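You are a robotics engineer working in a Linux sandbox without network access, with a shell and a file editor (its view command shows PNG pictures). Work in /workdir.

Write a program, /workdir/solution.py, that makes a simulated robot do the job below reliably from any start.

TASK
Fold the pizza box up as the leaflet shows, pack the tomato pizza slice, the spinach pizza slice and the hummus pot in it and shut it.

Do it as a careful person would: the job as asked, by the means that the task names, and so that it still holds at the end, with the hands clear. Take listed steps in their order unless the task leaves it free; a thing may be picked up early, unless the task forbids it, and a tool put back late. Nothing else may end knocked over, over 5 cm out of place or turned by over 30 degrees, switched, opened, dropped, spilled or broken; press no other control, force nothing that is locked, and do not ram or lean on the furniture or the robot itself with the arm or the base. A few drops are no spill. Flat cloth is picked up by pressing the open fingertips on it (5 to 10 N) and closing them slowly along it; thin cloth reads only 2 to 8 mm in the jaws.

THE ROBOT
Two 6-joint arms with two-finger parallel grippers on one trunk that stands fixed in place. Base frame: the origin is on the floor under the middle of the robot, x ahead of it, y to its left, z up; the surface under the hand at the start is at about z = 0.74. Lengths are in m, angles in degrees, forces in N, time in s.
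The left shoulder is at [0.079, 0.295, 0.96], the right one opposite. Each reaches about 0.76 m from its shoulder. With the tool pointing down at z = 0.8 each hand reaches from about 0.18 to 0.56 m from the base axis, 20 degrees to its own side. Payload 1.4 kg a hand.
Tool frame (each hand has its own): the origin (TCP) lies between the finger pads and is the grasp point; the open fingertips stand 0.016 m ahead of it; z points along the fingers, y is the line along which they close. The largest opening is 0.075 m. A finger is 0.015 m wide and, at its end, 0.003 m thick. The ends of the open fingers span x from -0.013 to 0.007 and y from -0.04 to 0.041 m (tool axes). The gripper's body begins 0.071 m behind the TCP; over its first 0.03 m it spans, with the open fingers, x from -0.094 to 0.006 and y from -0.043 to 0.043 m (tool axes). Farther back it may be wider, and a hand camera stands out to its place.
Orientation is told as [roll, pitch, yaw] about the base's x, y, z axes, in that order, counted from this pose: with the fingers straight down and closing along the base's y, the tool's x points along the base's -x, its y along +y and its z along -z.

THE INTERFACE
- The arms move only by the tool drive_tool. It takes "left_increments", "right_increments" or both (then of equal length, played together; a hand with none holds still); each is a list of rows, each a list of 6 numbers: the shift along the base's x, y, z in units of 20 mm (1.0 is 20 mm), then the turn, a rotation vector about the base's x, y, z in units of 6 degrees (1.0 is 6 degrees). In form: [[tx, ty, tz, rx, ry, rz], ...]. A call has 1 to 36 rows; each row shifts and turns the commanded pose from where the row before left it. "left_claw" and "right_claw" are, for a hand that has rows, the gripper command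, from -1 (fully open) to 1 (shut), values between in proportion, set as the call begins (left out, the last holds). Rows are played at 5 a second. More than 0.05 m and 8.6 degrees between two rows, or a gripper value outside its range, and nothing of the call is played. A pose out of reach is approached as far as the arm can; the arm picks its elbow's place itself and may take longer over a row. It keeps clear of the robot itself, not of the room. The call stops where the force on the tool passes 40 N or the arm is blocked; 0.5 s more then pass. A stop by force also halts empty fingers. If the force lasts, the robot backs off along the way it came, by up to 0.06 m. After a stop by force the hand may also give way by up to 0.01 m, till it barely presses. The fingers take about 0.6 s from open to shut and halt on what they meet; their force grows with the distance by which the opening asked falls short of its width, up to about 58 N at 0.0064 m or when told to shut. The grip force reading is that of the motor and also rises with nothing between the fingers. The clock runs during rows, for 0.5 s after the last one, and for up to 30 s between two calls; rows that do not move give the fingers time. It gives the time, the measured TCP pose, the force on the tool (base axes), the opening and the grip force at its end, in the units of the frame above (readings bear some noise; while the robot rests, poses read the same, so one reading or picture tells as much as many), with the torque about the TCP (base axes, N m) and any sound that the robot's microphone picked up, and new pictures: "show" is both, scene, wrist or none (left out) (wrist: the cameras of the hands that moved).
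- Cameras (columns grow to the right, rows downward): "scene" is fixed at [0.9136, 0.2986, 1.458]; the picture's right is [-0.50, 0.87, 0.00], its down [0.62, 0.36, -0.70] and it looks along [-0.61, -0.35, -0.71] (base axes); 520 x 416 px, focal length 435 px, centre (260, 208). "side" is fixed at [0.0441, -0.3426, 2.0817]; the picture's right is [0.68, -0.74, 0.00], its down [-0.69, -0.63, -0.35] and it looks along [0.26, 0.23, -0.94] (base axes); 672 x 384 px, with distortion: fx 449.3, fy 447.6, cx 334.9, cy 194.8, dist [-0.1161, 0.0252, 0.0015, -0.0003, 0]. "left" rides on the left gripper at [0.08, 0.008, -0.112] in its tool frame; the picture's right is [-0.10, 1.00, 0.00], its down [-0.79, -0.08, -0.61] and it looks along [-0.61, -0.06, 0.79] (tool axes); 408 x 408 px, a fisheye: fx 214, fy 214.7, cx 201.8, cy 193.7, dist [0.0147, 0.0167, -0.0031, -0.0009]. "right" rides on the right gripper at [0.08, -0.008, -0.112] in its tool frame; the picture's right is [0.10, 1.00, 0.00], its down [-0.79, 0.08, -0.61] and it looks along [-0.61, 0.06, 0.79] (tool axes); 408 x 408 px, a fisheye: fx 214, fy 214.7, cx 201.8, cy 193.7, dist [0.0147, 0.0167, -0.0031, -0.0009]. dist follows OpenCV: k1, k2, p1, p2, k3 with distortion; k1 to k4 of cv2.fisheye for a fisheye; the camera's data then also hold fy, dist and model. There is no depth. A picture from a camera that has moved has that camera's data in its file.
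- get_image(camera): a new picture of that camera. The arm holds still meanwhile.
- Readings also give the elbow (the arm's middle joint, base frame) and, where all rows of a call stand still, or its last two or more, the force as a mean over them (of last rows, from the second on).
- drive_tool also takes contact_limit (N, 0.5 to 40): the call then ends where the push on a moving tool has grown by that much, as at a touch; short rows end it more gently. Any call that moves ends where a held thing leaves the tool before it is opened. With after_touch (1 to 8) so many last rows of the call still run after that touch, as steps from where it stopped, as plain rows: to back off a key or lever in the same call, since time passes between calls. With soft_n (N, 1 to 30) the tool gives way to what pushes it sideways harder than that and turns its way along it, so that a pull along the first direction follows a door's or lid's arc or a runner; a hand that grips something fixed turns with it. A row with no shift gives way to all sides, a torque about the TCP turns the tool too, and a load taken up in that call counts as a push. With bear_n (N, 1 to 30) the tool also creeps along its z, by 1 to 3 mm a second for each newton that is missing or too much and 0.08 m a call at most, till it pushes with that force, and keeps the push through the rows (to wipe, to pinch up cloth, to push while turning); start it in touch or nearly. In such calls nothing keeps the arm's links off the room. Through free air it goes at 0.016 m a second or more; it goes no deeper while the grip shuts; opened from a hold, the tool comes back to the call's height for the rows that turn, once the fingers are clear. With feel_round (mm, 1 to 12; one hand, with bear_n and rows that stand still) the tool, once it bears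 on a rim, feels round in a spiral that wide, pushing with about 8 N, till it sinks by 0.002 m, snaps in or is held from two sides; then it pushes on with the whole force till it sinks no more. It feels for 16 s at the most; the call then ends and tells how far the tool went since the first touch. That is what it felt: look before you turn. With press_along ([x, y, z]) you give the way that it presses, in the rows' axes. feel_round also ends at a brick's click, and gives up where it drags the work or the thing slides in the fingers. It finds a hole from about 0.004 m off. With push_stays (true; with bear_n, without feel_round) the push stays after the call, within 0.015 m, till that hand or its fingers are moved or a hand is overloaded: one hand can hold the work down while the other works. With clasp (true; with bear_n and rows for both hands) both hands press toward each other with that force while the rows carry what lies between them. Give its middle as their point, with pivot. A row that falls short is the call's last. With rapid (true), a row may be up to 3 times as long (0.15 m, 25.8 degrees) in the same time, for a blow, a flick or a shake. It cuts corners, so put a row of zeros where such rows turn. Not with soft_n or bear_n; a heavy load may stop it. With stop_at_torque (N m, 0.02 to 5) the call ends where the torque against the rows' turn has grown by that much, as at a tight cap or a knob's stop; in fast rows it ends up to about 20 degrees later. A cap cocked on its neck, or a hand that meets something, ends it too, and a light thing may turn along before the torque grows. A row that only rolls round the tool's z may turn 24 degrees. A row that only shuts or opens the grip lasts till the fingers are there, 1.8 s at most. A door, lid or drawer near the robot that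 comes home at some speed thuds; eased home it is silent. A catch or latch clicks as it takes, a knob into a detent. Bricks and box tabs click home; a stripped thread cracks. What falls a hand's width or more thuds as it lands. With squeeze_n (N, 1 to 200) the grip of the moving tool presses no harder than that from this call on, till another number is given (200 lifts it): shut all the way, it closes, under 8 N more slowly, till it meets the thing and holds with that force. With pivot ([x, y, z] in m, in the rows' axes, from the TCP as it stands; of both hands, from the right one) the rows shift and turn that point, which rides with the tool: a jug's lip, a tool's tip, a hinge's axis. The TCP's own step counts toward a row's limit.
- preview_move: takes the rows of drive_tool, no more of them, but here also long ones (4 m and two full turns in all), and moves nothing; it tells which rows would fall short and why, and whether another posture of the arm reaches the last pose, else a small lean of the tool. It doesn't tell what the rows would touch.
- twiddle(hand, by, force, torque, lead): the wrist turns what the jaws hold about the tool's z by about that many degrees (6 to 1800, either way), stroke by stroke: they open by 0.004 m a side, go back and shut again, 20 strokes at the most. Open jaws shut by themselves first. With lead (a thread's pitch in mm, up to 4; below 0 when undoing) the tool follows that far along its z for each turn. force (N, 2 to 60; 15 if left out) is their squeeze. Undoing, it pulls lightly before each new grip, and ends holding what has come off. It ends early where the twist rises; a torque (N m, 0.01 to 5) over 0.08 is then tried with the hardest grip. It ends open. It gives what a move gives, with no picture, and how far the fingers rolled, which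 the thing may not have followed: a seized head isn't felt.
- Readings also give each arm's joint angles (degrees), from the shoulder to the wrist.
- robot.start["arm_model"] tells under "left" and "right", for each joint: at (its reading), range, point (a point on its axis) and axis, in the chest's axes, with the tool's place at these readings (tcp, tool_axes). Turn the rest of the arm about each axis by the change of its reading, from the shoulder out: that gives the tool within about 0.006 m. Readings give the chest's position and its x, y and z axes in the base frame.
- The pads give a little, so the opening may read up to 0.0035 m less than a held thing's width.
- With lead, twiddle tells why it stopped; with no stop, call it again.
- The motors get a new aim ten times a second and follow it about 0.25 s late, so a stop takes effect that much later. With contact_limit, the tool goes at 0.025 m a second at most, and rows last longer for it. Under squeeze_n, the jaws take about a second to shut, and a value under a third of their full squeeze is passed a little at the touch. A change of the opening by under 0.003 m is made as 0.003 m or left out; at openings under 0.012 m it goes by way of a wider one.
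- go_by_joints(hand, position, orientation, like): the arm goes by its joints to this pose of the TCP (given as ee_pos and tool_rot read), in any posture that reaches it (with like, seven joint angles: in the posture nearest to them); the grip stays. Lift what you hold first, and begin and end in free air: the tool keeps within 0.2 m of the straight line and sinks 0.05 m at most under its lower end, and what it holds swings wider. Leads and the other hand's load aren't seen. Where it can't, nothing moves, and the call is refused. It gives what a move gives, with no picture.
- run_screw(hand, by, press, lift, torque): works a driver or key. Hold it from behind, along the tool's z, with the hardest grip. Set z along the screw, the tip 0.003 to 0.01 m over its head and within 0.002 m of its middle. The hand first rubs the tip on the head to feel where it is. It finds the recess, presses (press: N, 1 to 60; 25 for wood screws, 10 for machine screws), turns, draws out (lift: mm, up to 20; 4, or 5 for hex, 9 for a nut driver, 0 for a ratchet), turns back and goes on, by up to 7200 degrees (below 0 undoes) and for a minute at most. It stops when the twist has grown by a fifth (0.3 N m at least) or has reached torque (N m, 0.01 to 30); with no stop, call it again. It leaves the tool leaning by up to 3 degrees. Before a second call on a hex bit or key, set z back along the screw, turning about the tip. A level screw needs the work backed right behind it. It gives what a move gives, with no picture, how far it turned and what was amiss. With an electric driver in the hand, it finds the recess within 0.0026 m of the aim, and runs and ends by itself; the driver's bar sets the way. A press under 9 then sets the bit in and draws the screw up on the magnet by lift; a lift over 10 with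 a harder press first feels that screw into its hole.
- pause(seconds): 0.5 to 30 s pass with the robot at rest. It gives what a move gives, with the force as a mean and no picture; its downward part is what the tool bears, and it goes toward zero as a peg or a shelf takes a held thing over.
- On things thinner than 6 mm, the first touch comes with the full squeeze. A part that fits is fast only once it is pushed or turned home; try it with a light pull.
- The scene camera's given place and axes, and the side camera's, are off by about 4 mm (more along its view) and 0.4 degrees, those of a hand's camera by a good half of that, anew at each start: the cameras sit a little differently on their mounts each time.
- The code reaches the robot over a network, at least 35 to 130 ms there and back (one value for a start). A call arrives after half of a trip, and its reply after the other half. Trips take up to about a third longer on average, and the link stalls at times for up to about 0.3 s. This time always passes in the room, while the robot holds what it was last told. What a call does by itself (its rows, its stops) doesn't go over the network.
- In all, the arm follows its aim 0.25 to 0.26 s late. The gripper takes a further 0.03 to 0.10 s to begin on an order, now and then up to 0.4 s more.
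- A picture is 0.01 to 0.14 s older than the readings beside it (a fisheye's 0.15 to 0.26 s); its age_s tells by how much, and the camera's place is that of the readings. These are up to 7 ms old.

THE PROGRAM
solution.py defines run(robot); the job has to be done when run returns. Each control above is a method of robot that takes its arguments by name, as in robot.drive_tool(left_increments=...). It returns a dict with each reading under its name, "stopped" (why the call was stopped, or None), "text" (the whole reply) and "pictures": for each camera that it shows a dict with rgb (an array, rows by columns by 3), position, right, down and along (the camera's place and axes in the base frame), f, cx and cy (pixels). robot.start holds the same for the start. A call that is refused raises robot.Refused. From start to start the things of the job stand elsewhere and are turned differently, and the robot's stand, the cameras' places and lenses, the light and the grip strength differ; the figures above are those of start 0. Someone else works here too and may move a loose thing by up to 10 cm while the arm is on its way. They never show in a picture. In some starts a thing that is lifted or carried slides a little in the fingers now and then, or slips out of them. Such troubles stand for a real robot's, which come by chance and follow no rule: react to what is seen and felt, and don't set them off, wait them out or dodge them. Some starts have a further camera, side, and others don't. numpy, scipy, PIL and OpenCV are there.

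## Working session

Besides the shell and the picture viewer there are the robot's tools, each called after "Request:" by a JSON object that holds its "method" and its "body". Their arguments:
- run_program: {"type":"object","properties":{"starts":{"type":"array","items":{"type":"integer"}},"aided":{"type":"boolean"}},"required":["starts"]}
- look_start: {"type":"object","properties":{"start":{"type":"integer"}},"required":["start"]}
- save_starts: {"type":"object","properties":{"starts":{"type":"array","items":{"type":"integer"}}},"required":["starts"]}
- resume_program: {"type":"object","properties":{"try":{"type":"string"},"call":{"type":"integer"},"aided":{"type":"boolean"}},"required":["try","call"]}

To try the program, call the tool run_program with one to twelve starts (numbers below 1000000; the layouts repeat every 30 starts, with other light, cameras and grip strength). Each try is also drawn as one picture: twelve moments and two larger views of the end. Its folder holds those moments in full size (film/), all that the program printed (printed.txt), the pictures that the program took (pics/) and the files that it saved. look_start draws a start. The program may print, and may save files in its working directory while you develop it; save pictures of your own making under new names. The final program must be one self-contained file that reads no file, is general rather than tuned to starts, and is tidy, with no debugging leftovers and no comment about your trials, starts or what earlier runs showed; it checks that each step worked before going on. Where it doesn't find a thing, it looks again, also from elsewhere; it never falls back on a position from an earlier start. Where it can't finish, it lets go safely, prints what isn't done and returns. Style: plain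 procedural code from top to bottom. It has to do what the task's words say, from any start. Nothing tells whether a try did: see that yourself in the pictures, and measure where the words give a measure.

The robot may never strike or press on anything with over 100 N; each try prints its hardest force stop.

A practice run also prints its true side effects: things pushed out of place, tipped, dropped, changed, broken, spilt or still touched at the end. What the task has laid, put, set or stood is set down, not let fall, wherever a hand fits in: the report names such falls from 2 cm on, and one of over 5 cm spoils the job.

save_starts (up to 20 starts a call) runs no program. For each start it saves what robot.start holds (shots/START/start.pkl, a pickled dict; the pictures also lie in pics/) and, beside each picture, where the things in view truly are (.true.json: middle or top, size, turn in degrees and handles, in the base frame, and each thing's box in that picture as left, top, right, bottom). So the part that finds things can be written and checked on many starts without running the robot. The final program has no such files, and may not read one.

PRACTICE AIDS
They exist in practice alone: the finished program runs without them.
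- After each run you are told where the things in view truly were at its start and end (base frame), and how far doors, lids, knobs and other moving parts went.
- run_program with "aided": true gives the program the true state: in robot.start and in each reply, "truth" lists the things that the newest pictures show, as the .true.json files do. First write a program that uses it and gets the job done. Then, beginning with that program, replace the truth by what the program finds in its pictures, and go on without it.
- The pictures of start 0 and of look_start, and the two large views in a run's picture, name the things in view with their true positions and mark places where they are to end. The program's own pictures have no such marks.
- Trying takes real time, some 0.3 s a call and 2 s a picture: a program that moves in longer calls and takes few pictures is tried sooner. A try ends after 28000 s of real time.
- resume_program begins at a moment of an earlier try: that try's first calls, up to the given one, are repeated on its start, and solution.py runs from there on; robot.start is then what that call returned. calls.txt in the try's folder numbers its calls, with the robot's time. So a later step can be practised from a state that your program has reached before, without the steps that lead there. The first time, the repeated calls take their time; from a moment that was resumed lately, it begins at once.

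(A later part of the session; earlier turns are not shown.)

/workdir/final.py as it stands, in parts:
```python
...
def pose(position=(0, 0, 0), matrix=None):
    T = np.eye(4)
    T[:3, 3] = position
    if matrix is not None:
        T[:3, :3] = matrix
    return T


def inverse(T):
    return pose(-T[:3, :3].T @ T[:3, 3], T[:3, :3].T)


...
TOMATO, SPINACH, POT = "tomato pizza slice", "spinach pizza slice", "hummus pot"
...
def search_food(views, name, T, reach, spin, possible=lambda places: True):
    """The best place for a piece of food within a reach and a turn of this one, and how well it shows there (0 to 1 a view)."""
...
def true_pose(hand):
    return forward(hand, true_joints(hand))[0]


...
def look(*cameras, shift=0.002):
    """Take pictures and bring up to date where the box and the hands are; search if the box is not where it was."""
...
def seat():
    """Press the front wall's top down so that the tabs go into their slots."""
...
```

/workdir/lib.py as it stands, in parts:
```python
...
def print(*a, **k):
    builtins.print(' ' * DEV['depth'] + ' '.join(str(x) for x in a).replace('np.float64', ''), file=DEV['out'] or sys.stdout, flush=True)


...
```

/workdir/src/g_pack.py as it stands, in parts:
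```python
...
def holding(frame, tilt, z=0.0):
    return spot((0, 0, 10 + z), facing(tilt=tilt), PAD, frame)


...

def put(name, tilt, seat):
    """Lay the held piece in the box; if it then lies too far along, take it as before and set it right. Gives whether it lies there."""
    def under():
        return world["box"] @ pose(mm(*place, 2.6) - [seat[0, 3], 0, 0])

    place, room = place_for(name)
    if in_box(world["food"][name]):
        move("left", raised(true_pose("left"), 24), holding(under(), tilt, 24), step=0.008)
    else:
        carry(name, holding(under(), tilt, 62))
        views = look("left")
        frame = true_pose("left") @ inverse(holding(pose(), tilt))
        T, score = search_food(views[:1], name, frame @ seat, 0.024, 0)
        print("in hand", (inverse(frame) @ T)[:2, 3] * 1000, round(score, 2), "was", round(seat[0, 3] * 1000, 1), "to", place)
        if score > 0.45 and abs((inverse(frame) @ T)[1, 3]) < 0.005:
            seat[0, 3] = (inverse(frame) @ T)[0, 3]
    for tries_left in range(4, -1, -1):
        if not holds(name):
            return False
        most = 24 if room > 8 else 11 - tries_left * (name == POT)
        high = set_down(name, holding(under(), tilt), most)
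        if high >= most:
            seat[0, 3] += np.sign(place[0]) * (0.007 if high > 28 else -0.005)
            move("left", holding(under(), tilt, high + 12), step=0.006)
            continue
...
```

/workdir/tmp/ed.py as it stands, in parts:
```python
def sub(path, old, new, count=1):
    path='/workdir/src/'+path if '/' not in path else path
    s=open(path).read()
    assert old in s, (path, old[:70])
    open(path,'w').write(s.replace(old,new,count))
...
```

```bash
cd /workdir; grep -h "in hand" runs/12[0-7]_start*/out.txt | sed 's/^ *//' | python3 -c "
import sys,re
rows=[]
for l in sys.stdin:
    m=re.match(r'in hand \[\s*(\S+)\s+(\S+)\s*\] (\S+) was (\S+) to \[\s*(\S+)\s+(\S+)\s*\]',l)
    if m:
        x,y,s,w,px,py=map(float,m.groups()); rows.append((x-w,y,s,w,px,py))
import numpy as np
r=np.array(rows); print(len(r))
for nm,sel in (('tomato',(r[:,4]<0)&(r[:,5]<0)),('spinach',(r[:,4]<0)&(r[:,5]>0)),('pot',r[:,4]>0)):
    q=r[sel]; print(nm,len(q)); print(' '.join(f'{a:.0f}({s:.2f})' for a,s in sorted(zip(q[:,0],q[:,2]))))
"; for s in 224 254 284; do echo == $s; sed -n '/> pack_next/,$p' runs/127_start$s/out.txt | grep -E "in hand|^ *[tsh] \[|set |DONE|> put|> pick|STOPPED" | cut -c1-170; done; sed -n '340,425p' src/b_track.py
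```

```text
144
tomato 52
-34(0.00) -34(0.00) -29(0.08) -25(0.03) -19(0.47) -11(0.10) -9(0.18) -6(0.52) -5(0.20) -5(0.65) -4(0.52) -4(0.67) -4(0.63) -3(0.60) -2(0.66) -2(0.71) -1(0.60) -0(0.57) -0(0.71) -0(0.60) -0(0.74) -0(0.51) 0(0.64) 0(0.68) 1(0.04) 1(0.67) 1(0.59) 1(0.80) 2(0.58) 2(0.67) 2(0.67) 2(0.70) 2(0.86) 2(0.59) 2(0.70) 2(0.53) 2(0.61) 2(0.68) 3(0.58) 3(0.61) 3(0.78) 3(0.73) 3(0.54) 3(0.67) 3(0.73) 3(0.74) 3(0.75) 5(0.74) 5(0.65) 18(0.67) 19(0.70) 34(0.00)
spinach 43
-17(0.04) -11(0.72) -10(0.60) -8(0.74) -7(0.66) -6(0.73) -6(0.91) -5(0.48) -4(0.33) -4(0.49) -4(0.37) -3(0.04) -2(0.82) -2(0.74) -2(0.21) -2(0.82) -1(0.74) -1(0.23) -1(0.87) -0(0.80) -0(0.92) 0(0.86) 0(0.86) 0(0.91) 0(0.79) 0(0.85) 0(0.42) 0(0.75) 1(0.83) 1(0.81) 1(0.07) 2(0.89) 2(0.76) 2(0.84) 3(0.75) 3(0.75) 3(0.76) 4(0.73) 4(0.90) 5(0.75) 7(0.72) 7(0.82) 10(0.77)
pot 49
-14(0.86) -13(0.75) -12(0.70) -9(0.89) -9(0.64) -6(0.61) -5(0.78) -4(0.44) -4(0.54) -4(0.68) -4(0.63) -4(0.79) -3(0.69) -3(0.50) -3(0.48) -3(0.53) -3(0.56) -3(0.77) -2(0.68) -2(0.46) -2(0.93) -1(0.82) -1(0.71) -0(0.88) -0(0.89) -0(0.77) -0(0.76) 0(0.81) 0(0.76) 0(0.68) 0(0.80) 1(0.84) 1(0.81) 1(0.99) 2(0.78) 2(0.79) 2(0.71) 2(1.00) 3(0.87) 4(0.78) 4(0.76) 4(0.73) 5(0.90) 6(0.71) 8(0.71) 8(0.88) 13(0.79) 16(0.97) 20(0.27)
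== 224
  > pick tomato pizza slice 0
  > put tomato pizza slice 0
   in hand [18.5  1.5] 0.67 was 1.0 to [-21. -38.]
   set 0.6 l at [-37.6 -39.9   4.2] F [ 0.   0.  -1.5] w 42.7/1 
   t [-33.9 -39.3] -91
   set 0.3 l at [-28.7 -36.8   3.9] F [ 0.   0.  -1.5] w 42.3/3 
   t [-25.9 -36.2] -90
  > pick spinach pizza slice 7
  > put spinach pizza slice 7
   in hand [-1.5  3. ] 0.8 was -1.0 to [-25.  29.]
   set -2.8 l at [-23.   29.3   0.8] F [ 0.   0.  -1.5] w 41.3/4 
   t [-25.5 -35.5] -90
   s [-17.   22.1] -90
   set 1.2 l at [-31.2  29.6   4.9] F [ 0.   0.  -1.5] w 40.6/4 
   t [-25.7 -36.4] -90
   s [-23.1  25.2] -91
  > pick hummus pot 23
  > put hummus pot 23
   in hand [-0.9 -0.9] 0.81 was -1.9 to [57. 14.]
   set 2.6 l at [63.1 12.   7. ] F [ 0.   0.  -1.5] w 50.8/6 
   t [-25.9 -36.1] -91
   s [-23.3  28.7] -88
   h [60. 12.] 60
t [-27. -36.  11.] 89 | s [-22.  27.  11.] 90 | h [58. 11. 13.] 64
ALL DONE t [-27. -36.  11.] 89 | s [-23.  29.  11.] 90 | h [58. 13. 13.] 64
== 254
  > pick tomato pizza slice 7
  > put tomato pizza slice 7
   in hand [-2.6  3. ] 0.71 was -2.1 to [-21. -38.]
   set 1.1 l at [-17.1 -38.5   4.8] F [ 0.   0.  -1.5] w 41.1/4 
   t [-19.2 -37.2] -90
  > pick spinach pizza slice 14
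  > pick spinach pizza slice 14
  > put spinach pizza slice 14
   in hand [-3.4  3. ] 0.82 was -1.7 to [-26.  29.]
   set 2.7 l at [-19.9  28.6   6.6] F [ 0.   0.  -1.5] w 41.1/4 
   t [-18.7 -37.7] -89
   s [-24.5  23.3] -92
  > pick hummus pot 23
  > pick hummus pot 23
  > put hummus pot 23
   in hand [-0.5 -1. ] 0.82 was 0.7 to [56. 16.]
   set 2.6 l at [59.9 16.8  6.9] F [ 0.   0.  -1.5] w 51.0/7 
   t [-18.9 -37.5] -91
   s [-25.5  23.1] -91
   h [55.4 17.2] 60
t [-20. -38.  11.] 90 | s [-25.  25.  11.] 89 | h [53. 17. 13.] 65
ALL DONE t [-19. -38.  11.] 90 | s [-24.  26.  11.] 89 | h [54. 18. 13.] 66
== 284
  > pick tomato pizza slice 0
  > put tomato pizza slice 0
   STOPPED stopped in row 14 (left hand): the held thing left the tool; the commanded pose is now the
   in hand [-33.8  35.4] 0.0 was 0.7 to [-21. -38.]
  > pick spinach pizza slice 14
  > put spinach pizza slice 14
   in hand [-11.4   4.8] 0.72 was -0.3 to [-25.  29.]
   set 10.1 l at [-9.6 27.6 14. ] F [ 0.   0.  -1.5] w 38.0/6 
   s [-15.9  26.6] -91
   set 4.0 l at [-18.4  28.2   7.8] F [ 0.   0.  -1.5] w 40.3/3 
   s [-24.1  30.9] -90
  > pick hummus pot 23
  > put hummus pot 23
   in hand [-14.1   1.2] 0.75 was -0.9 to [57. 16.]
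   (box [382. -36.] 7) set 3.4 l at [75.4 13.1  7.7] F [ 0.   0.  -1.5] w 50.8/9 {back: 37}
   s [-23.6  30.1] -91
   h [66.3 13.4] 76
 s [-24.6  30.9] -90
 h [66.7 12.5] -6
  > pick tomato pizza slice 7
  > put tomato pizza slice 7
   in hand [1.6 2.2] 0.68 was 1.3 to [-21. -38.]
   set 1.2 l at [-20.2 -39.2   4.9] F [ 0.   0.  -1.5] w 42.3/2 
   t [-16.7 -40. ] -92
   s [-23.6  30.1] -91
   h [66.3 13.3] -6
  > pick hummus pot 23
  > put hummus pot 23
   set 0.0 l at [63.2 16.3  4.4] F [ 0.   0.  -1.5] w 50.8/8 
   t [-17.  -39.4] -91
   s [-23.8  30.1] -92
   h [56.8 16.1] -5
t [-18. -40.  11.] 89 | s [-24.  30.  11.] 90 | h [54. 16. 13.] 82
ALL DONE t [-18. -39.  11.] 89 | s [-24.  32.  11.] 89 | h [54. 19. 13.] 81
def pot_scorer(view, name, gap):
    """Rates places by how well an even cream disc, brighter or yellower than what is round it, with a word on it, shows there."""
    bright = view["shade"][..., :2].mean(2)
    red, yellow = view["shade"][..., 0] - view["shade"][..., 1], view["shade"][..., 1] - view["shade"][..., 2]
    cream = ramp(bright, -1.0, -0.7) * ramp(-red, -0.2, -0.14) * ramp(-yellow, -0.42, -0.33)
    cream *= np.maximum(ramp(yellow, 0.03, 0.11), 0.2 + 0.8 * ramp(bright, -0.05, 0.05))
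    within, beyond, word = RING * (0.026 - gap), RING * (0.026 + gap), np.vstack([RING[::3] * 0.004, RING[::2] * 0.009])

    def score(places, R):
        def at(image, points):
            return seen_at(view, image, places + points @ R.T)
        lid = at(bright, within)
        step = lid - at(bright, beyond)
        rim = ramp(np.maximum(0, step) + 2 * np.maximum(0, at(yellow, within) - at(yellow, beyond)), 0.01, 0.18) * ramp(step, -0.26, -0.12)
        even = ramp(-np.median(np.abs(lid - at(bright, RING * 0.015)), 1), -0.11, -0.06)
        middle = at(bright, word).mean(1)
        darker = ramp(np.percentile(lid, 75, axis=1) - middle, -0.02, 0.04) * ramp(middle - np.median(lid, 1), -0.55, -0.35)
        return ((rim * at(cream, within)).mean(1) * even * (0.3 + 0.7 * darker)) ** 1.6
    return score


def near_pot_scorer(view, name, gap):
    """Rates places near by how well the colour changes across the rims of the pot's lid and foot, in light or shade."""
    red, yellow = view["shade"][..., 0] - view["shade"][..., 1], view["shade"][..., 1] - view["shade"][..., 2]
    bright = view["shade"][..., :2].mean(2)
    colour, glare = np.dstack([yellow, 0.25 * bright]), ramp(bright, -0.1, 0.1)
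    cream = np.maximum(glare, ramp(yellow, 0.0, 0.06)) * ramp(-yellow, -0.5, -0.4) * ramp(-red, -0.24, -0.18)

    def score(places, R):
        def at(image, points):
            return seen_at(view, image, places + points @ R.T)
        front = RING[RING @ R.T @ unit((view["pose"][:3, 3] - places.mean((0, 1))) * [1, 1, 0]) > 0.6]
        within, beyond = (np.vstack([RING * (0.026 + d), front * (0.02 + d) - [0, 0, 0.021]]) for d in (-gap, gap))
        rim = ramp(np.linalg.norm(at(colour, within) - at(colour, beyond), axis=2), 0.02, 0.12)
        even = ramp(-np.median(np.abs(at(yellow, within[:len(RING)]) - at(yellow, RING * 0.013)), 1), -0.09, -0.045)
        return (rim.mean(1) * even * at(cream, RING * 0.018).mean(1)) ** 1.7
    return score


def fit_lid(view, T):
    """The place of the pot's lid, close by: its size in the picture tells the distance better than the table does."""
    shade = np.log(cv2.GaussianBlur(view["picture"]["rgb"].astype(np.float32), (0, 0), 0.7) + 10)
    colour = np.dstack([shade[..., 1] - shade[..., 2], 0.25 * shade[..., :2].mean(2)])
    rim, back = np.array([[cosd(a), sind(a), 0] for a in range(0, 360, 6)]) * 0.0255, inverse(view["pose"])
    prior, moved = np.eye(3) / 0.005 ** 2, np.zeros(3)
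    for reach in (4, 3, 2, 2):
        point = apply(T, rim) + moved
        pixel, ahead = project(view["picture"], apply(back, np.stack([point, point + np.cross(T[:3, 2], rim @ T[:3, :3].T) / 50])))
        normal = (ahead - pixel)[:, ::-1] * [-1, 1] / np.linalg.norm(ahead - pixel, axis=1)[:, None]
        steps = np.arange(-reach - 1, reach + 1.01, 0.25)
        line = pixel[:, None] + steps[None, :, None] * normal[:, None]
        change = np.linalg.norm(sample(colour, line[:, 8:]) - sample(colour, line[:, :-8]), axis=2)
        error, J, step = steps[4:-4][change.argmax(1)], pixel_slopes(view["picture"], back, point, normal)[1], np.zeros(3)
        for _ in range(4):
            weight = 0.3 * (change.max(1) > 0.02) * sample(view["free"], line).min(1) / (0.25 + (error - J @ step) ** 2)
            step = np.linalg.solve(J.T @ (J * weight[:, None]) + prior, J.T @ (weight * error) - prior @ moved)
        moved += step
    return pose(moved * [1, 1, 0]) @ T


def rise_of(view, name, T):
    """By how many mm a piece close by is higher than thought, judged by its size in the picture."""
    eye, rises = view["pose"][:3, 3], np.arange(-21, 28, 3)
    score, spins = (near_pot_scorer(view, name, 0.002), [0]) if name == POT else (slice_scorer(view, name, 0.002), [-2, 0, 2])
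    sight = (eye - T[:3, 3]) / (eye[2] - T[2, 3])
    scores = np.array([best_places(score, pose(sight * rise / 1000) @ T, 0.006, 0.001, spins)[0][0] for rise in rises])
    return np.average(rises, weights=np.exp(scores / 0.03)) if scores.max() > 0.6 else 0.0


def search_food(views, name, T, reach, spin, possible=lambda places: True):
    """The best place for a piece of food within a reach and a turn of this one, and how well it shows there (0 to 1 a view)."""
    distance = np.linalg.norm(views[0]["pose"][:3, 3] - T[:3, 3])

    def scorer(gap):
        rater = slice_scorer if name != POT else near_pot_scorer if reach < 0.05 and distance < 0.25 else pot_scorer
        scores = [[rate(view, name, gap) for rate in [rater] + [glare_scorer] * (name == POT)] for view in views]
        return lambda places, R: possible(places[:, 0]) * sum(np.max([score(places, R) for score in either], 0) for either in scores)

    def spins(most, step):
        return [0] if name == POT else np.arange(-most, most + 0.1, step)

    fine = scorer(0.004)
    rough = best_places(scorer(0.007), T, reach, 0.008, spins(spin, 15), 4)
    score, T = max((best_places(fine, T, 0.008, 0.002, spins(9, 3))[0] for _, T in rough), key=lambda p: p[0])
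    T = best_places(scorer(0.002), T, 0.003, 0.00075, spins(3, 1))[0][1]
    return fit_lid(views[0], T) if name == POT and reach < 0.05 and distance < 0.15 else T, score
```

```bash
cd /workdir && python3 - <<'E'
import re,glob,numpy as np
out=[]
for f in sorted(glob.glob('runs/1[12]*_start*/out.txt')):
    L=open(f).read().split('\n')
    for i,l in enumerate(L):
        m=re.match(r'\s*in hand \[\s*(\S+)\s+(\S+)\s*\] (\S+) was (\S+) to \[\s*(\S+)\s+(\S+)\s*\]',l)
        if not m: continue
        x,y,s,w,px,py=map(float,m.groups())
        c='h' if px>0 else 't' if py<0 else 's'
        sets=[];got=None;tilt=None
        for k in range(i,max(0,i-8),-1):
            mm=re.match(r'\s*> put .* (\d+)$',L[k])
            if mm: tilt=int(mm.group(1));break
        for l2 in L[i+1:i+40]:
            if '> ' in l2 and 'put' not in l2: break
            a=re.search(r'set (\S+) l at \[\s*(\S+)',l2)
            if a: sets.append((float(a.group(1)),float(a.group(2))))
            b=re.match(r'\s*'+c+r' \[\s*(\S+)',l2)
            if b: got=float(b.group(1));break
        if got is None or len(sets)!=1 or tilt is None: continue
        true=got-sets[0][1]+9*np.sin(np.radians(tilt))
        out.append((c,f.split('/')[1],tilt,x,y,s,w,true))
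for c in 'tsh':
    q=[o for o in out if o[0]==c]
    ok=[o for o in q if o[5]>0.45 and abs(o[4])<5]
    e1=np.array([o[3]-o[7] for o in ok]); e0=np.array([o[6]-o[7] for o in ok])
    print(c,len(q),len(ok),'in-hand err mean/sd',e1.mean().round(1),e1.std().round(1),'was err',e0.mean().round(1),e0.std().round(1))
    for o in q:
        if abs(o[3]-o[6])>6.5 or abs(o[6]-o[7])>8: print('   ',o[1],'tilt',o[2],'inhand',o[3],o[4],'score',o[5],'was',o[6],'true %.1f'%o[7])
E
grep -n -A32 "^def slice_scorer" src/b_track.py
```

```text
t 80 67 in-hand err mean/sd -0.7 4.4 was err -3.1 2.5
    112_start13 tilt 28 inhand -11.6 3.1 score 0.44 was -0.2 true -0.8
    112_start18 tilt 35 inhand -9.3 5.0 score 0.4 was -7.8 true 0.5
    112_start29 tilt 7 inhand 13.2 3.0 score 0.55 was -4.1 true 1.1
    114_start0 tilt 0 inhand 18.5 1.5 score 0.66 was 1.0 true 10.4
    114_start18 tilt 0 inhand 18.3 3.0 score 0.63 was -0.7 true 9.8
    114_start2 tilt 28 inhand 2.1 -2.7 score 0.25 was -1.9 true 15.1
    114_start3 tilt 0 inhand 21.9 3.0 score 0.55 was 0.9 true 13.7
    114_start7 tilt 14 inhand -2.6 5.5 score 0.62 was -7.2 true 1.1
    117_start10 tilt 28 inhand -12.5 -2.4 score 0.31 was -4.4 true 2.0
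    117_start15 tilt 21 inhand -8.1 4.6 score 0.58 was -1.0 true 0.4
    120_start48 tilt 35 inhand -6.6 1.2 score 0.1 was 4.6 true 8.0
    121_start78 tilt 0 inhand 18.5 1.5 score 0.7 was -0.2 true 3.7
    122_start43 tilt 28 inhand -1.2 1.2 score 0.04 was -1.9 true 12.9
    122_start48 tilt 35 inhand -13.3 2.0 score 0.2 was -8.1 true 3.9
    122_start96 tilt 28 inhand -16.4 2.0 score 0.18 was -7.7 true 1.0
    123_start133 tilt 35 inhand -25.5 18.0 score 0.03 was -0.8 true -10.1
    127_start224 tilt 0 inhand 18.5 1.5 score 0.67 was 1.0 true 3.7
s 72 62 in-hand err mean/sd -3.9 4.7 was err -3.6 4.5
    112_start18 tilt 35 inhand -8.5 -0.0 score 0.48 was -0.5 true 3.4
    112_start24 tilt 35 inhand -7.6 2.7 score 0.65 was -0.8 true 12.7
    114_start6 tilt 28 inhand -9.4 2.3 score 0.66 was 0.1 true -3.4
    114_start7 tilt 35 inhand -10.7 3.3 score 0.18 was -4.6 true 14.2
    117_start10 tilt 21 inhand 2.0 3.0 score 0.65 was -5.3 true 1.8
    117_start11 tilt 28 inhand -2.4 0.7 score 0.62 was -5.2 true 9.6
    120_start52 tilt 7 inhand 7.3 3.0 score 0.82 was 0.3 true 12.3
    120_start58 tilt 28 inhand -8.0 0.4 score 0.07 was -9.4 true 17.9
    121_start49 tilt 28 inhand -0.5 -2.7 score 0.23 was 0.7 true 10.1
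    121_start67 tilt 21 inhand 1.6 2.3 score 0.72 was -5.4 true 4.4
    121_start71 tilt 28 inhand -9.0 3.0 score 0.74 was -1.0 true 10.5
    122_start54 tilt 35 inhand -15.4 0.3 score 0.04 was 1.2 true 8.5
    122_start66 tilt 28 inhand -9.9 2.0 score 0.6 was 0.1 true -4.7
    123_start103 tilt 7 inhand -2.1 2.3 score 0.89 was -4.3 true 11.2
    123_start112 tilt 7 inhand 4.7 1.9 score 0.77 was -5.0 true 9.6
    123_start118 tilt 28 inhand -10.4 1.2 score 0.66 was -3.8 true 4.8
    123_start97 tilt 28 inhand -1.1 0.0 score 0.42 was -1.6 true 8.4
    127_start224 tilt 7 inhand -1.5 3.0 score 0.8 was -1.0 true 7.1
    127_start284 tilt 14 inhand -11.4 4.8 score 0.72 was -0.3 true -4.1
h 79 74 in-hand err mean/sd -3.1 3.6 was err -2.1 5.8
    112_start18 tilt 31 inhand 4.0 0.2 score 0.76 was -1.9 true 10.0
    112_start25 tilt 31 inhand -2.3 -0.0 score 0.96 was -5.1 true 2.9
    112_start26 tilt 27 inhand -4.8 3.2 score 0.71 was 2.2 true 2.0
    112_start27 tilt 23 inhand -8.4 5.0 score 0.6 was -0.7 true -5.9
    114_start0 tilt 23 inhand 4.2 0.0 score 0.7 was -1.0 true 7.0
    114_start18 tilt 31 inhand 9.7 -0.1 score 0.76 was 3.4 true 18.2
    117_start12 tilt 31 inhand -4.2 1.6 score 0.49 was -1.9 true 6.1
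    117_start14 tilt 23 inhand -13.5 1.7 score 0.8 was -3.0 true -0.8
    117_start17 tilt 31 inhand -10.1 -0.8 score 0.91 was -1.2 true -4.7
    117_start21 tilt 23 inhand -1.1 -1.1 score 0.76 was -1.2 true 7.1
    117_start4 tilt 31 inhand -4.3 8.2 score 0.61 was 3.3 true 3.9
    120_start48 tilt 27 inhand -9.0 1.7 score 0.64 was -0.4 true -3.5
    121_start65 tilt 31 inhand 16.9 -0.2 score 0.97 was 0.9 true 23.0
    121_start71 tilt 31 inhand 13.3 -0.1 score 0.88 was 5.1 true 18.6
    121_start78 tilt 31 inhand 4.0 0.1 score 0.9 was -1.1 true 9.2
    121_start83 tilt 27 inhand -13.0 -0.3 score 0.86 was 0.6 true -13.6
    121_start89 tilt 23 inhand 10.8 0.2 score 0.79 was -2.5 true 10.9
    122_start83 tilt 31 inhand -7.1 -0.3 score 0.89 was 2.1 true 5.1
    123_start103 tilt 23 inhand 4.5 0.1 score 0.71 was -1.8 true 7.0
    123_start112 tilt 31 inhand 7.0 0.3 score 0.71 was -1.0 true 10.6
    123_start92 tilt 31 inhand -12.4 -1.8 score 0.7 was -0.9 true -9.4
    127_start284 tilt 23 inhand -14.1 1.2 score 0.75 was -0.9 true -5.6
299:def slice_scorer(view, name, gap):
300-    """Rates places by how well a rectangle of topping, of this slice's colour, and the bread under it end where they should."""
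301-    red, yellow = view["shade"][..., 0] - view["shade"][..., 1], view["shade"][..., 1] - view["shade"][..., 2]
302-    sauce = ramp(red, 0.42, 0.58) * ramp(red - yellow, -0.15, 0.05) if name == TOMATO else ramp(-red, -0.04, 0.08) * ramp(yellow, 0.2, 0.35)
303-    topping = np.maximum(sauce, ramp(-red, -0.24, -0.14) * ramp(yellow, 0.3, 0.42))
304-    rim = [(s * 21.5, y, 0, s, 0, 0) for s in (-1, 1) for y in np.linspace(-44, 32, 10)]
305-    rim = np.array(rim + [(x, y, 0, 0, s, 0) for s, y in ((-1, -50), (1, 39)) for x in np.linspace(-15, 15, 5)])
306-    within, beyond = (rim[:, :3] / 1000 + s * gap * rim[:, 3:] for s in (-1, 1))
307-    middle = np.array([(x, y, 0) for x in (-12, 0, 12) for y in np.linspace(-42, 32, 9)]) / 1000
308-    ends = [np.array([(x / 1000, s * y, z) for x in (-14, 0, 14) for s in (-1, 1)])
309-            for y, z in ((0.052 - gap, 0), (0.052 + gap, 0), (0.052 + gap, -0.016))]
310-    cheese = ramp(-red, -0.42, -0.28) * ramp(yellow, 0.3, 0.42)
311-
312-    def score(places, R):
313-        def at(image, points):
314-            return seen_at(view, image, places + points @ R.T)
315-        border = (at(topping, within) * (1 - at(topping, beyond))).mean(1)
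316-        colours = ramp(at(sauce, middle).mean(1), 0.03, 0.25) * ramp(at(cheese, middle).mean(1), -0.05, 0.08)
317-        on, *off = (at(view["brown"], points) for points in ends)
318-        return (0.72 * border + 0.28 * ramp(on - np.minimum(*off), 0.08, 0.28).mean(1)) * colours
319-    return score
320-
321-
322-def glare_scorer(view, name, gap):
323-    """Rates places where glare hides the pot's lid, by the tan wall that shows between it and the pale table."""
324-    red, yellow = view["shade"][..., 0] - view["shade"][..., 1], view["shade"][..., 1] - view["shade"][..., 2]
325-    burnt = ramp(cv2.GaussianBlur(view["picture"]["rgb"][..., 1].astype(np.float32), (0, 0), 1.0), 236, 248)
326-    tan = ramp(yellow, 0.1, 0.22) * ramp(-yellow, -0.95, -0.8) * ramp(-red, -0.33, -0.25) * (1 - burnt)
327-    pale = ramp(-view["brown"], -0.36, -0.24) * ramp(view["shade"][..., 1], -0.7, -0.4)
328-
329-    def score(places, R):
330-        way = (view["pose"][:3, 3] - places) * [1, 1, 0]
331-        way /= np.linalg.norm(way, axis=2, keepdims=True)
```

```bash
cd /workdir && for f in runs/12[0-3]_start*/out.txt; do grep -B4 -A1 "STOPPED.*\(force\|40\)" $f | cut -c1-230 | sed "s|^|${f:5:12} |"; done | head -70; grep -n -A42 "^def first_lift" src/f_fold.py
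```

```text
120_start32/  > first_lift far side 0
120_start32/   look#13 right 0.76 corr [1. 5. 2.] box [0.384, -0.132] 8 err [-2. -3.] 0.5 {fs: 6} 
120_start32/   pinched 4.8, inner finger at [-4.6  2.9  1.8]
120_start32/   gap [-63.3 -36.1 -62. ] turn [-9.2  5.4  0.1] lead [ 0.9  1.7 12.7 -6.5  7.1 -0.3] steps [1. 5. 6. 6. 0.] ['start_panel:1504', 'first_lift:1486']
120_start32/   STOPPED stopped in row 5 (right hand): the force on the tool passed its limit at 40 N (the reading
120_start32/   ! Halted stopped in row 5 (right hand): the force on the tool passed its limit at 40 N (the readings are from after the stop); the commanded pose is now the measured one
120_start32/ --
120_start32/  > first_lift far side 0 5
120_start32/   look#15 right 0.76 corr [ 3. -2.  8.] box [0.385, -0.132] 8 err [-2. -3.] 0.4  OFF {fs: 4/8}
120_start32/   pinched 1.9, inner finger at [-0.6 -1.8 -1.1]
120_start32/   gap [-65.5 -35.4 -63.4] turn [-9.1  5.9 -0.1] lead [ 0.9  1.8 12.8 -6.3  7.  -0.1] steps [2. 5. 6. 6. 0.] ['start_panel:1504', 'first_lift:1486']
120_start32/   STOPPED stopped in row 5 (right hand): the force on the tool passed its limit at 40 N (the reading
120_start32/   ! Halted stopped in row 5 (right hand): the force on the tool passed its limit at 40 N (the readings are from after the stop); the commanded pose is now the measured one
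120_start48/  > first_lift far side 0 5
120_start48/   look#15 right 0.61 corr [-2. -0. -1.] box [0.381, -0.138] 9 err [2. 2.] 0.2 {inner: 14} 
120_start48/   pinched 3.3, inner finger at [-4.3 -0.1  0.4]
120_start48/   gap [-62.  -31.9 -60.9] turn [-9.   4.7  0.4] lead [ 1.2  1.4 13.3 -7.6  7.3  0.3] steps [2. 6. 6. 6. 0.] ['start_panel:1504', 'first_lift:1486']
120_start48/   STOPPED stopped in row 5 (right hand): the force on the tool passed its limit at 40 N (the reading
120_start48/   ! Halted stopped in row 5 (right hand): the force on the tool passed its limit at 40 N (the readings are from after the stop); the commanded pose is now the measured one
120_start59/  > first_lift far side 0 5
120_start59/   look#11 right 0.67 corr [-3. -1. -1.] box [0.385, -0.133] 8 err [-4. -1.] -0.6  
120_start59/   pinched 1.6, inner finger at [-4.2  1.7  0.6]
120_start59/   gap [-64.  -34.3 -62.6] turn [-9.4  5.8  0.4] lead [ 1.1  2.1 12.1 -6.   7.2 -0.1] steps [2. 4. 6. 6. 0.] ['start_panel:1504', 'first_lift:1486']
120_start59/   STOPPED stopped in row 5 (right hand): the force on the tool passed its limit at 40 N (the reading
120_start59/   ! Halted stopped in row 5 (right hand): the force on the tool passed its limit at 40 N (the readings are from after the stop); the commanded pose is now the measured one
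120_start59/ --
120_start59/  > first_lift far side 0
120_start59/   look#14 right 0.58 corr [ 1. -0.  0.] box [0.377, -0.135] 9 err [-1. -1.] -0.9  
120_start59/   pinched 3.1, inner finger at [-4.1  0.2  2.6]
120_start59/   gap [-63.8 -34.7 -61.2] turn [-9.2  5.4  0.4] lead [ 1.   1.9 12.7 -6.6  7.1 -0.3] steps [1. 5. 6. 6. 0.] ['start_panel:1504', 'first_lift:1486']
120_start59/   STOPPED stopped in row 5 (right hand): the force on the tool passed its limit at 40 N (the reading
120_start59/   ! Halted stopped in row 5 (right hand): the force on the tool passed its limit at 40 N (the readings are from after the stop); the commanded pose is now the measured one
121_start78/  > first_lift far side 0
121_start78/   look#14 right 0.57 corr [-0. -0. -0.] box [0.379, -0.137] 7 err [3. 2.] 1.0 {fs: 6} 
121_start78/   pinched 7.7, inner finger at [-8.4 -0.9  1. ]
121_start78/   gap [-63.9 -33.9 -59.7] turn [-8.9  5.4  0.5] lead [ 0.9  1.7 12.7 -6.7  7.  -0.2] steps [2. 5. 6. 6. 0.] ['start_panel:1504', 'first_lift:1486']
121_start78/   STOPPED stopped in row 5 (right hand): the force on the tool passed its limit at 40 N (the reading
121_start78/   ! Halted stopped in row 5 (right hand): the force on the tool passed its limit at 40 N (the readings are from after the stop); the commanded pose is now the measured one
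121_start89/  > first_lift far side 0 3
121_start89/   look#13 right 0.65 corr [ 0. -0.  1.] box [0.389, -0.132] 8 err [-5. -1.] -0.0  
121_start89/   pinched 1.1, inner finger at [-1.8  1.3  1.1]
121_start89/   gap [-48.1 -30.5 -60.8] turn [-8.2  2.   0.4] lead [  0.8   0.8  14.  -10.4   7.3   0.1] steps [2. 5. 6. 6. 0.] ['start_panel:1504', 'first_lift:1486']
121_start89/   STOPPED stopped in row 5 (right hand): the force on the tool passed its limit at 40 N (the reading
121_start89/   ! Halted stopped in row 5 (right hand): the force on the tool passed its limit at 40 N (the readings are from after the stop); the commanded pose is now the measured one
122_start67/  > first_lift far side 0 5
122_start67/   look#11 right 0.64 corr [-3. -1. -4.] box [0.376, -0.132] 7 err [ 5. -1.] 0.2  
122_start67/   pinched 1.7, inner finger at [-4.5  0.4  2. ]
122_start67/   gap [-67.2 -35.8 -60.6] turn [-9.1  6.5  0.8] lead [ 0.9  2.2 12.3 -5.5  6.5 -0.4] steps [2. 3. 6. 6. 0.] ['start_panel:1503', 'first_lift:1485']
122_start67/   STOPPED stopped in row 5 (right hand): the force on the tool passed its limit at 40 N (the reading
122_start67/   ! Halted stopped in row 5 (right hand): the force on the tool passed its limit at 40 N (the readings are from after the stop); the commanded pose is now the measured one
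122_start96/   grip -111.0 [729.7 115.7] 90 23
122_start96/   > draw_in hummus pot
122_start96/    touch rating -38.9 ('left', array([ 4.7,  1.6, -0. ])) z [0.53, -0.38, -0.75] x [0.58, 0.82, -0.0]
122_start96/    gap [65.1 13.7 -1.3] turn [  83.3  -48.7 -113.5] lead [   0.8    8.1   -9.1   -1.2  -10.7 -147.9] steps [30. 14. 16.  2.  2.  2.  6.  3.  2.  2.  2.  2.  2.  2.  2.  2.  2.  2.  2.  2.  3.  7. 21.  2.  2.  2.  2.  4. 25. 19.  2
122_start96/    STOPPED stopped in row 24 (left hand): the force on the tool passed its limit at 40 N (the reading
122_start96/    ! Halted stopped in row 24 (left hand): the force on the tool passed its limit at 40 N (the readings are from after the stop); the commanded pose is now the measured one
122_start96/ --
122_start96/    food#72 hummus 0.79  err [12. -1.]
122_start96/    food#73 hummus 0.79  err [12. -0.]
122_start96/    food#74 hummus 1.19  err [9. 3.]
122_start96/    gap [-301.9 -349.1   11.6] turn [-49.7   9.9  46.7] lead [-24.7 -66.4  70.   25.7   2.7 -82.6] steps [13. 18. 29. 34. 29. 29. 29. 30. 29. 29. 29. 29. 29. 29. 29. 29. 29. 29.  7.  1.  2.  0.] ['approach:946', 'move:866']
122_start96/    STOPPED stopped in row 11 (right hand): the force on the tool passed its limit at 40 N (the readin
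122_start96/    ! Halted stopped in row 11 (right hand): the force on the tool passed its limit at 40 N (the readings are from after the stop) (hand on the other arm); the commanded pose is now the measured one
123_start103  > first_lift far side 0 5
123_start103   look#13 right 0.62 corr [-6. -2. -6.] box [0.413, -0.182] 8 err [4. 2.] 0.3  
123_start103   pinched -7.2, inner finger at [ 4.7 -1.2  3.7]
123_start103   gap [-66.4 -28.4 -67.7] turn [-7.8  6.6  0.5] lead [ 0.4  1.7 14.  -7.9  6.6 -0.4] steps [1. 4. 6. 6. 0.] ['start_panel:1507', 'first_lift:1489']
123_start103   STOPPED stopped in row 4 (right hand): the force on the tool passed its limit at 40 N (the reading
123_start103   ! Halted stopped in row 4 (right hand): the force on the tool passed its limit at 40 N (the readings are from after the stop); the commanded pose is now the measured one
123_start109  > first_lift far side 0
28:def first_lift(name, along, inside):
29-    """Start a flat panel: pinch it from so many mm inside its crease to its edge, and roll the hand over the inner finger."""
30-    C, length, _ = crease_frame(name, along)
31-    yaw = max((90, -90), key=lambda yaw: min(8, joint_room("right", spot(apply(C, mm(22, 0, 30)) * 1000, facing(yaw)), STEADY)))
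32-    axes = turn(2.3 * C[:3, 1]) @ facing(yaw * abs(C[0, 0]))
33-    inner, wide, clear = -np.sign(axes[:, 1] @ C[:3, 0]), length + 15, 9 + length * sind(world["angles"][name])
34-    trail = []  # dev
35-
36-    def at(z, jaws=wide):
37-        return spot(apply(C, mm(-inside, 0, z + 1.3)) * 1000, axes, (0, inner * jaws / 2, 16))
38-
39-    def down(press):
40-        """The push is leant a little, to where the arm yields less."""
41-        J = forward("right", true_joints("right"))[1][:3]
42-        return press * (28 * J @ (J[2] / STIFFNESS) * [1, 1, 0] @ world["box"][:3, :3] - [0, 0, 1])
43-
44-    approach("right", at(clear + 18), jaws=wide, squeeze_n=200)
45-    look("right")
46-    if (world["box"] @ C)[0, 3] < world["near edge"] + 0.01:
47-        raise Halted("the crease is not over the table")
48-    move("right", at(clear + 12), at(clear), step=0.008)
49-    settle("right", at(clear))
50-    world["play"][name] = 3.0
51-    move("right", at(0), step=0.003, push=(0, 0, 0))
52-    follow("right", [at(0)] * 3, (0, 0, -12))
53-    follow("right", [at(0, wide - 13 * min(1, k / 4)) for k in range(7)], (0, 0, -12), jaws=0, squeeze_n=9)
54-    T = true_pose("right")
55-    follow("right", [T] * 4, down(24))
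56-    follow("right", [T] * 2, down(24), jaws=0, squeeze_n=17)
57-    T = inverse(world["box"]) @ true_pose("right")
58-    print(f"pinched {opening('right') - length:.1f}, inner finger at", (apply(inverse(C) @ T, mm(0, inner * opening("right") / 2, 16)) * 1000).round(1))
59-    pivot, angle = apply(T, mm(0, inner * opening("right") / 2, 16)) * 1000, 0
60-    while angle < 42 and opening("right") > 0.6 * length:
61-        finger = (0, inner * opening("right") / 2, 16)
62-        follow("right", [spot(pivot, turn(-C[:3, 1] * (angle + k)) @ T[:3, :3], finger) for k in (2, 4, 6)],
63-               down(24 - 0.3 * max(0, angle - 12)), finger)
64-        angle += 6
65-        trail.append(round(opening("right") - length, 1))  # dev
66-    print("rolled", trail)
67-    world["angles"][name] += sprung_back(angle - 6 * (opening("right") < 0.6 * length))
68-    world["play"][name] = 1.0
69-    T = true_pose("right")
70-    follow("right", [T] * 3 + [raised(T, z) for z in (2, 4, 6)], jaws=opening("right") + 8, squeeze_n=200)
```

```bash
cd /workdir && python3 - <<'E'
import sys; sys.path.insert(0,'tmp')
from ed import sub
sub('src/g_pack.py','''        views = look("left")
        frame = true_pose("left") @ inverse(holding(pose(), tilt))
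        T, score = search_food(views[:1], name, frame @ seat, 0.024, 0)
        print("in hand", (inverse(frame) @ T)[:2, 3] * 1000, round(score, 2), "was", round(seat[0, 3] * 1000, 1), "to", place)
        if score > 0.45 and abs((inverse(frame) @ T)[1, 3]) < 0.005:
            seat[0, 3] = (inverse(frame) @ T)[0, 3]
''','''        seat[0, 3] += slid_by(name, tilt, seat)
''')
sub('src/g_pack.py','''def put(name, tilt, seat):
''','''def slid_by(name, tilt, seat):
    """How far the held piece has slid in the fingers. A slice's ends show poorly against the card, so its picture counts for less."""
    views = look("left")
    frame = true_pose("left") @ inverse(holding(pose(), tilt))
    T, score = search_food(views[:1], name, frame @ seat, 0.024, 0)
    print("in hand", (inverse(frame) @ T)[:2, 3] * 1000, round(score, 2), "was", round(seat[0, 3] * 1000, 1))
    along, across = (inverse(frame) @ T)[:2, 3] - [seat[0, 3], 0]
    if score < 0.45 or abs(across) > 0.005 or name != POT and abs(along) > 0.012:
        return 0.0
    return along if name == POT else along / 2


def put(name, tilt, seat):
''')
E
./build.py; python3 tmp/lint.py; diff tmp/final124.py solution.py; cmp final.py solution.py && python3 -c "import ast;ast.parse(open('solution.py').read())" && cp solution.py tmp/final128.py
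```

```text
2467 lines
unused top ['run']
glare_scorer unused {'name', 'R'}
pot_scorer unused {'name'}
near_pot_scorer unused {'name'}
long []
['def trial(start):', 'box = max([box] + [pose(0.016 * way) @ box for way in RING[::4]], key=lambda start: trial(start) + 0.02 * (start is box))', 'print("Not done:", trouble)']
doubts 9; packed 14; stage 5; wall 2; attempts 3; play 9; angles 59; heard 5; left 147; right 159; just sought 4; near edge 12; cameras 11; robot 8; taken 3; box 43; idle drags 5; reply 7; food 38; far limit 2; 2118a2119,2129
> def slid_by(name, tilt, seat):
>     """How far the held piece has slid in the fingers. A slice's ends show poorly against the card, so its picture counts for less."""
>     views = look("left")
>     frame = true_pose("left") @ inverse(holding(pose(), tilt))
>     T, score = search_food(views[:1], name, frame @ seat, 0.024, 0)
>     along, across = (inverse(frame) @ T)[:2, 3] - [seat[0, 3], 0]
>     if score < 0.45 or abs(across) > 0.005 or name != POT and abs(along) > 0.012:
>         return 0.0
>     return along if name == POT else along / 2
> 
> 
2125,2130c2136,2140
<     carry(name, holding(under(), tilt, 62))
<     views = look("left")
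<     frame = true_pose("left") @ inverse(holding(pose(), tilt))
<     T, score = search_food(views[:1], name, frame @ seat, 0.024, 0)
<     if score > 0.45 and abs((inverse(frame) @ T)[1, 3]) < 0.005:
<         seat[0, 3] = (inverse(frame) @ T)[0, 3]
---
>     if in_box(world["food"][name]):
>         move("left", raised(true_pose("left"), 24), holding(under(), tilt, 24), step=0.008)
>     else:
>         carry(name, holding(under(), tilt, 62))
>         seat[0, 3] += slid_by(name, tilt, seat)
```

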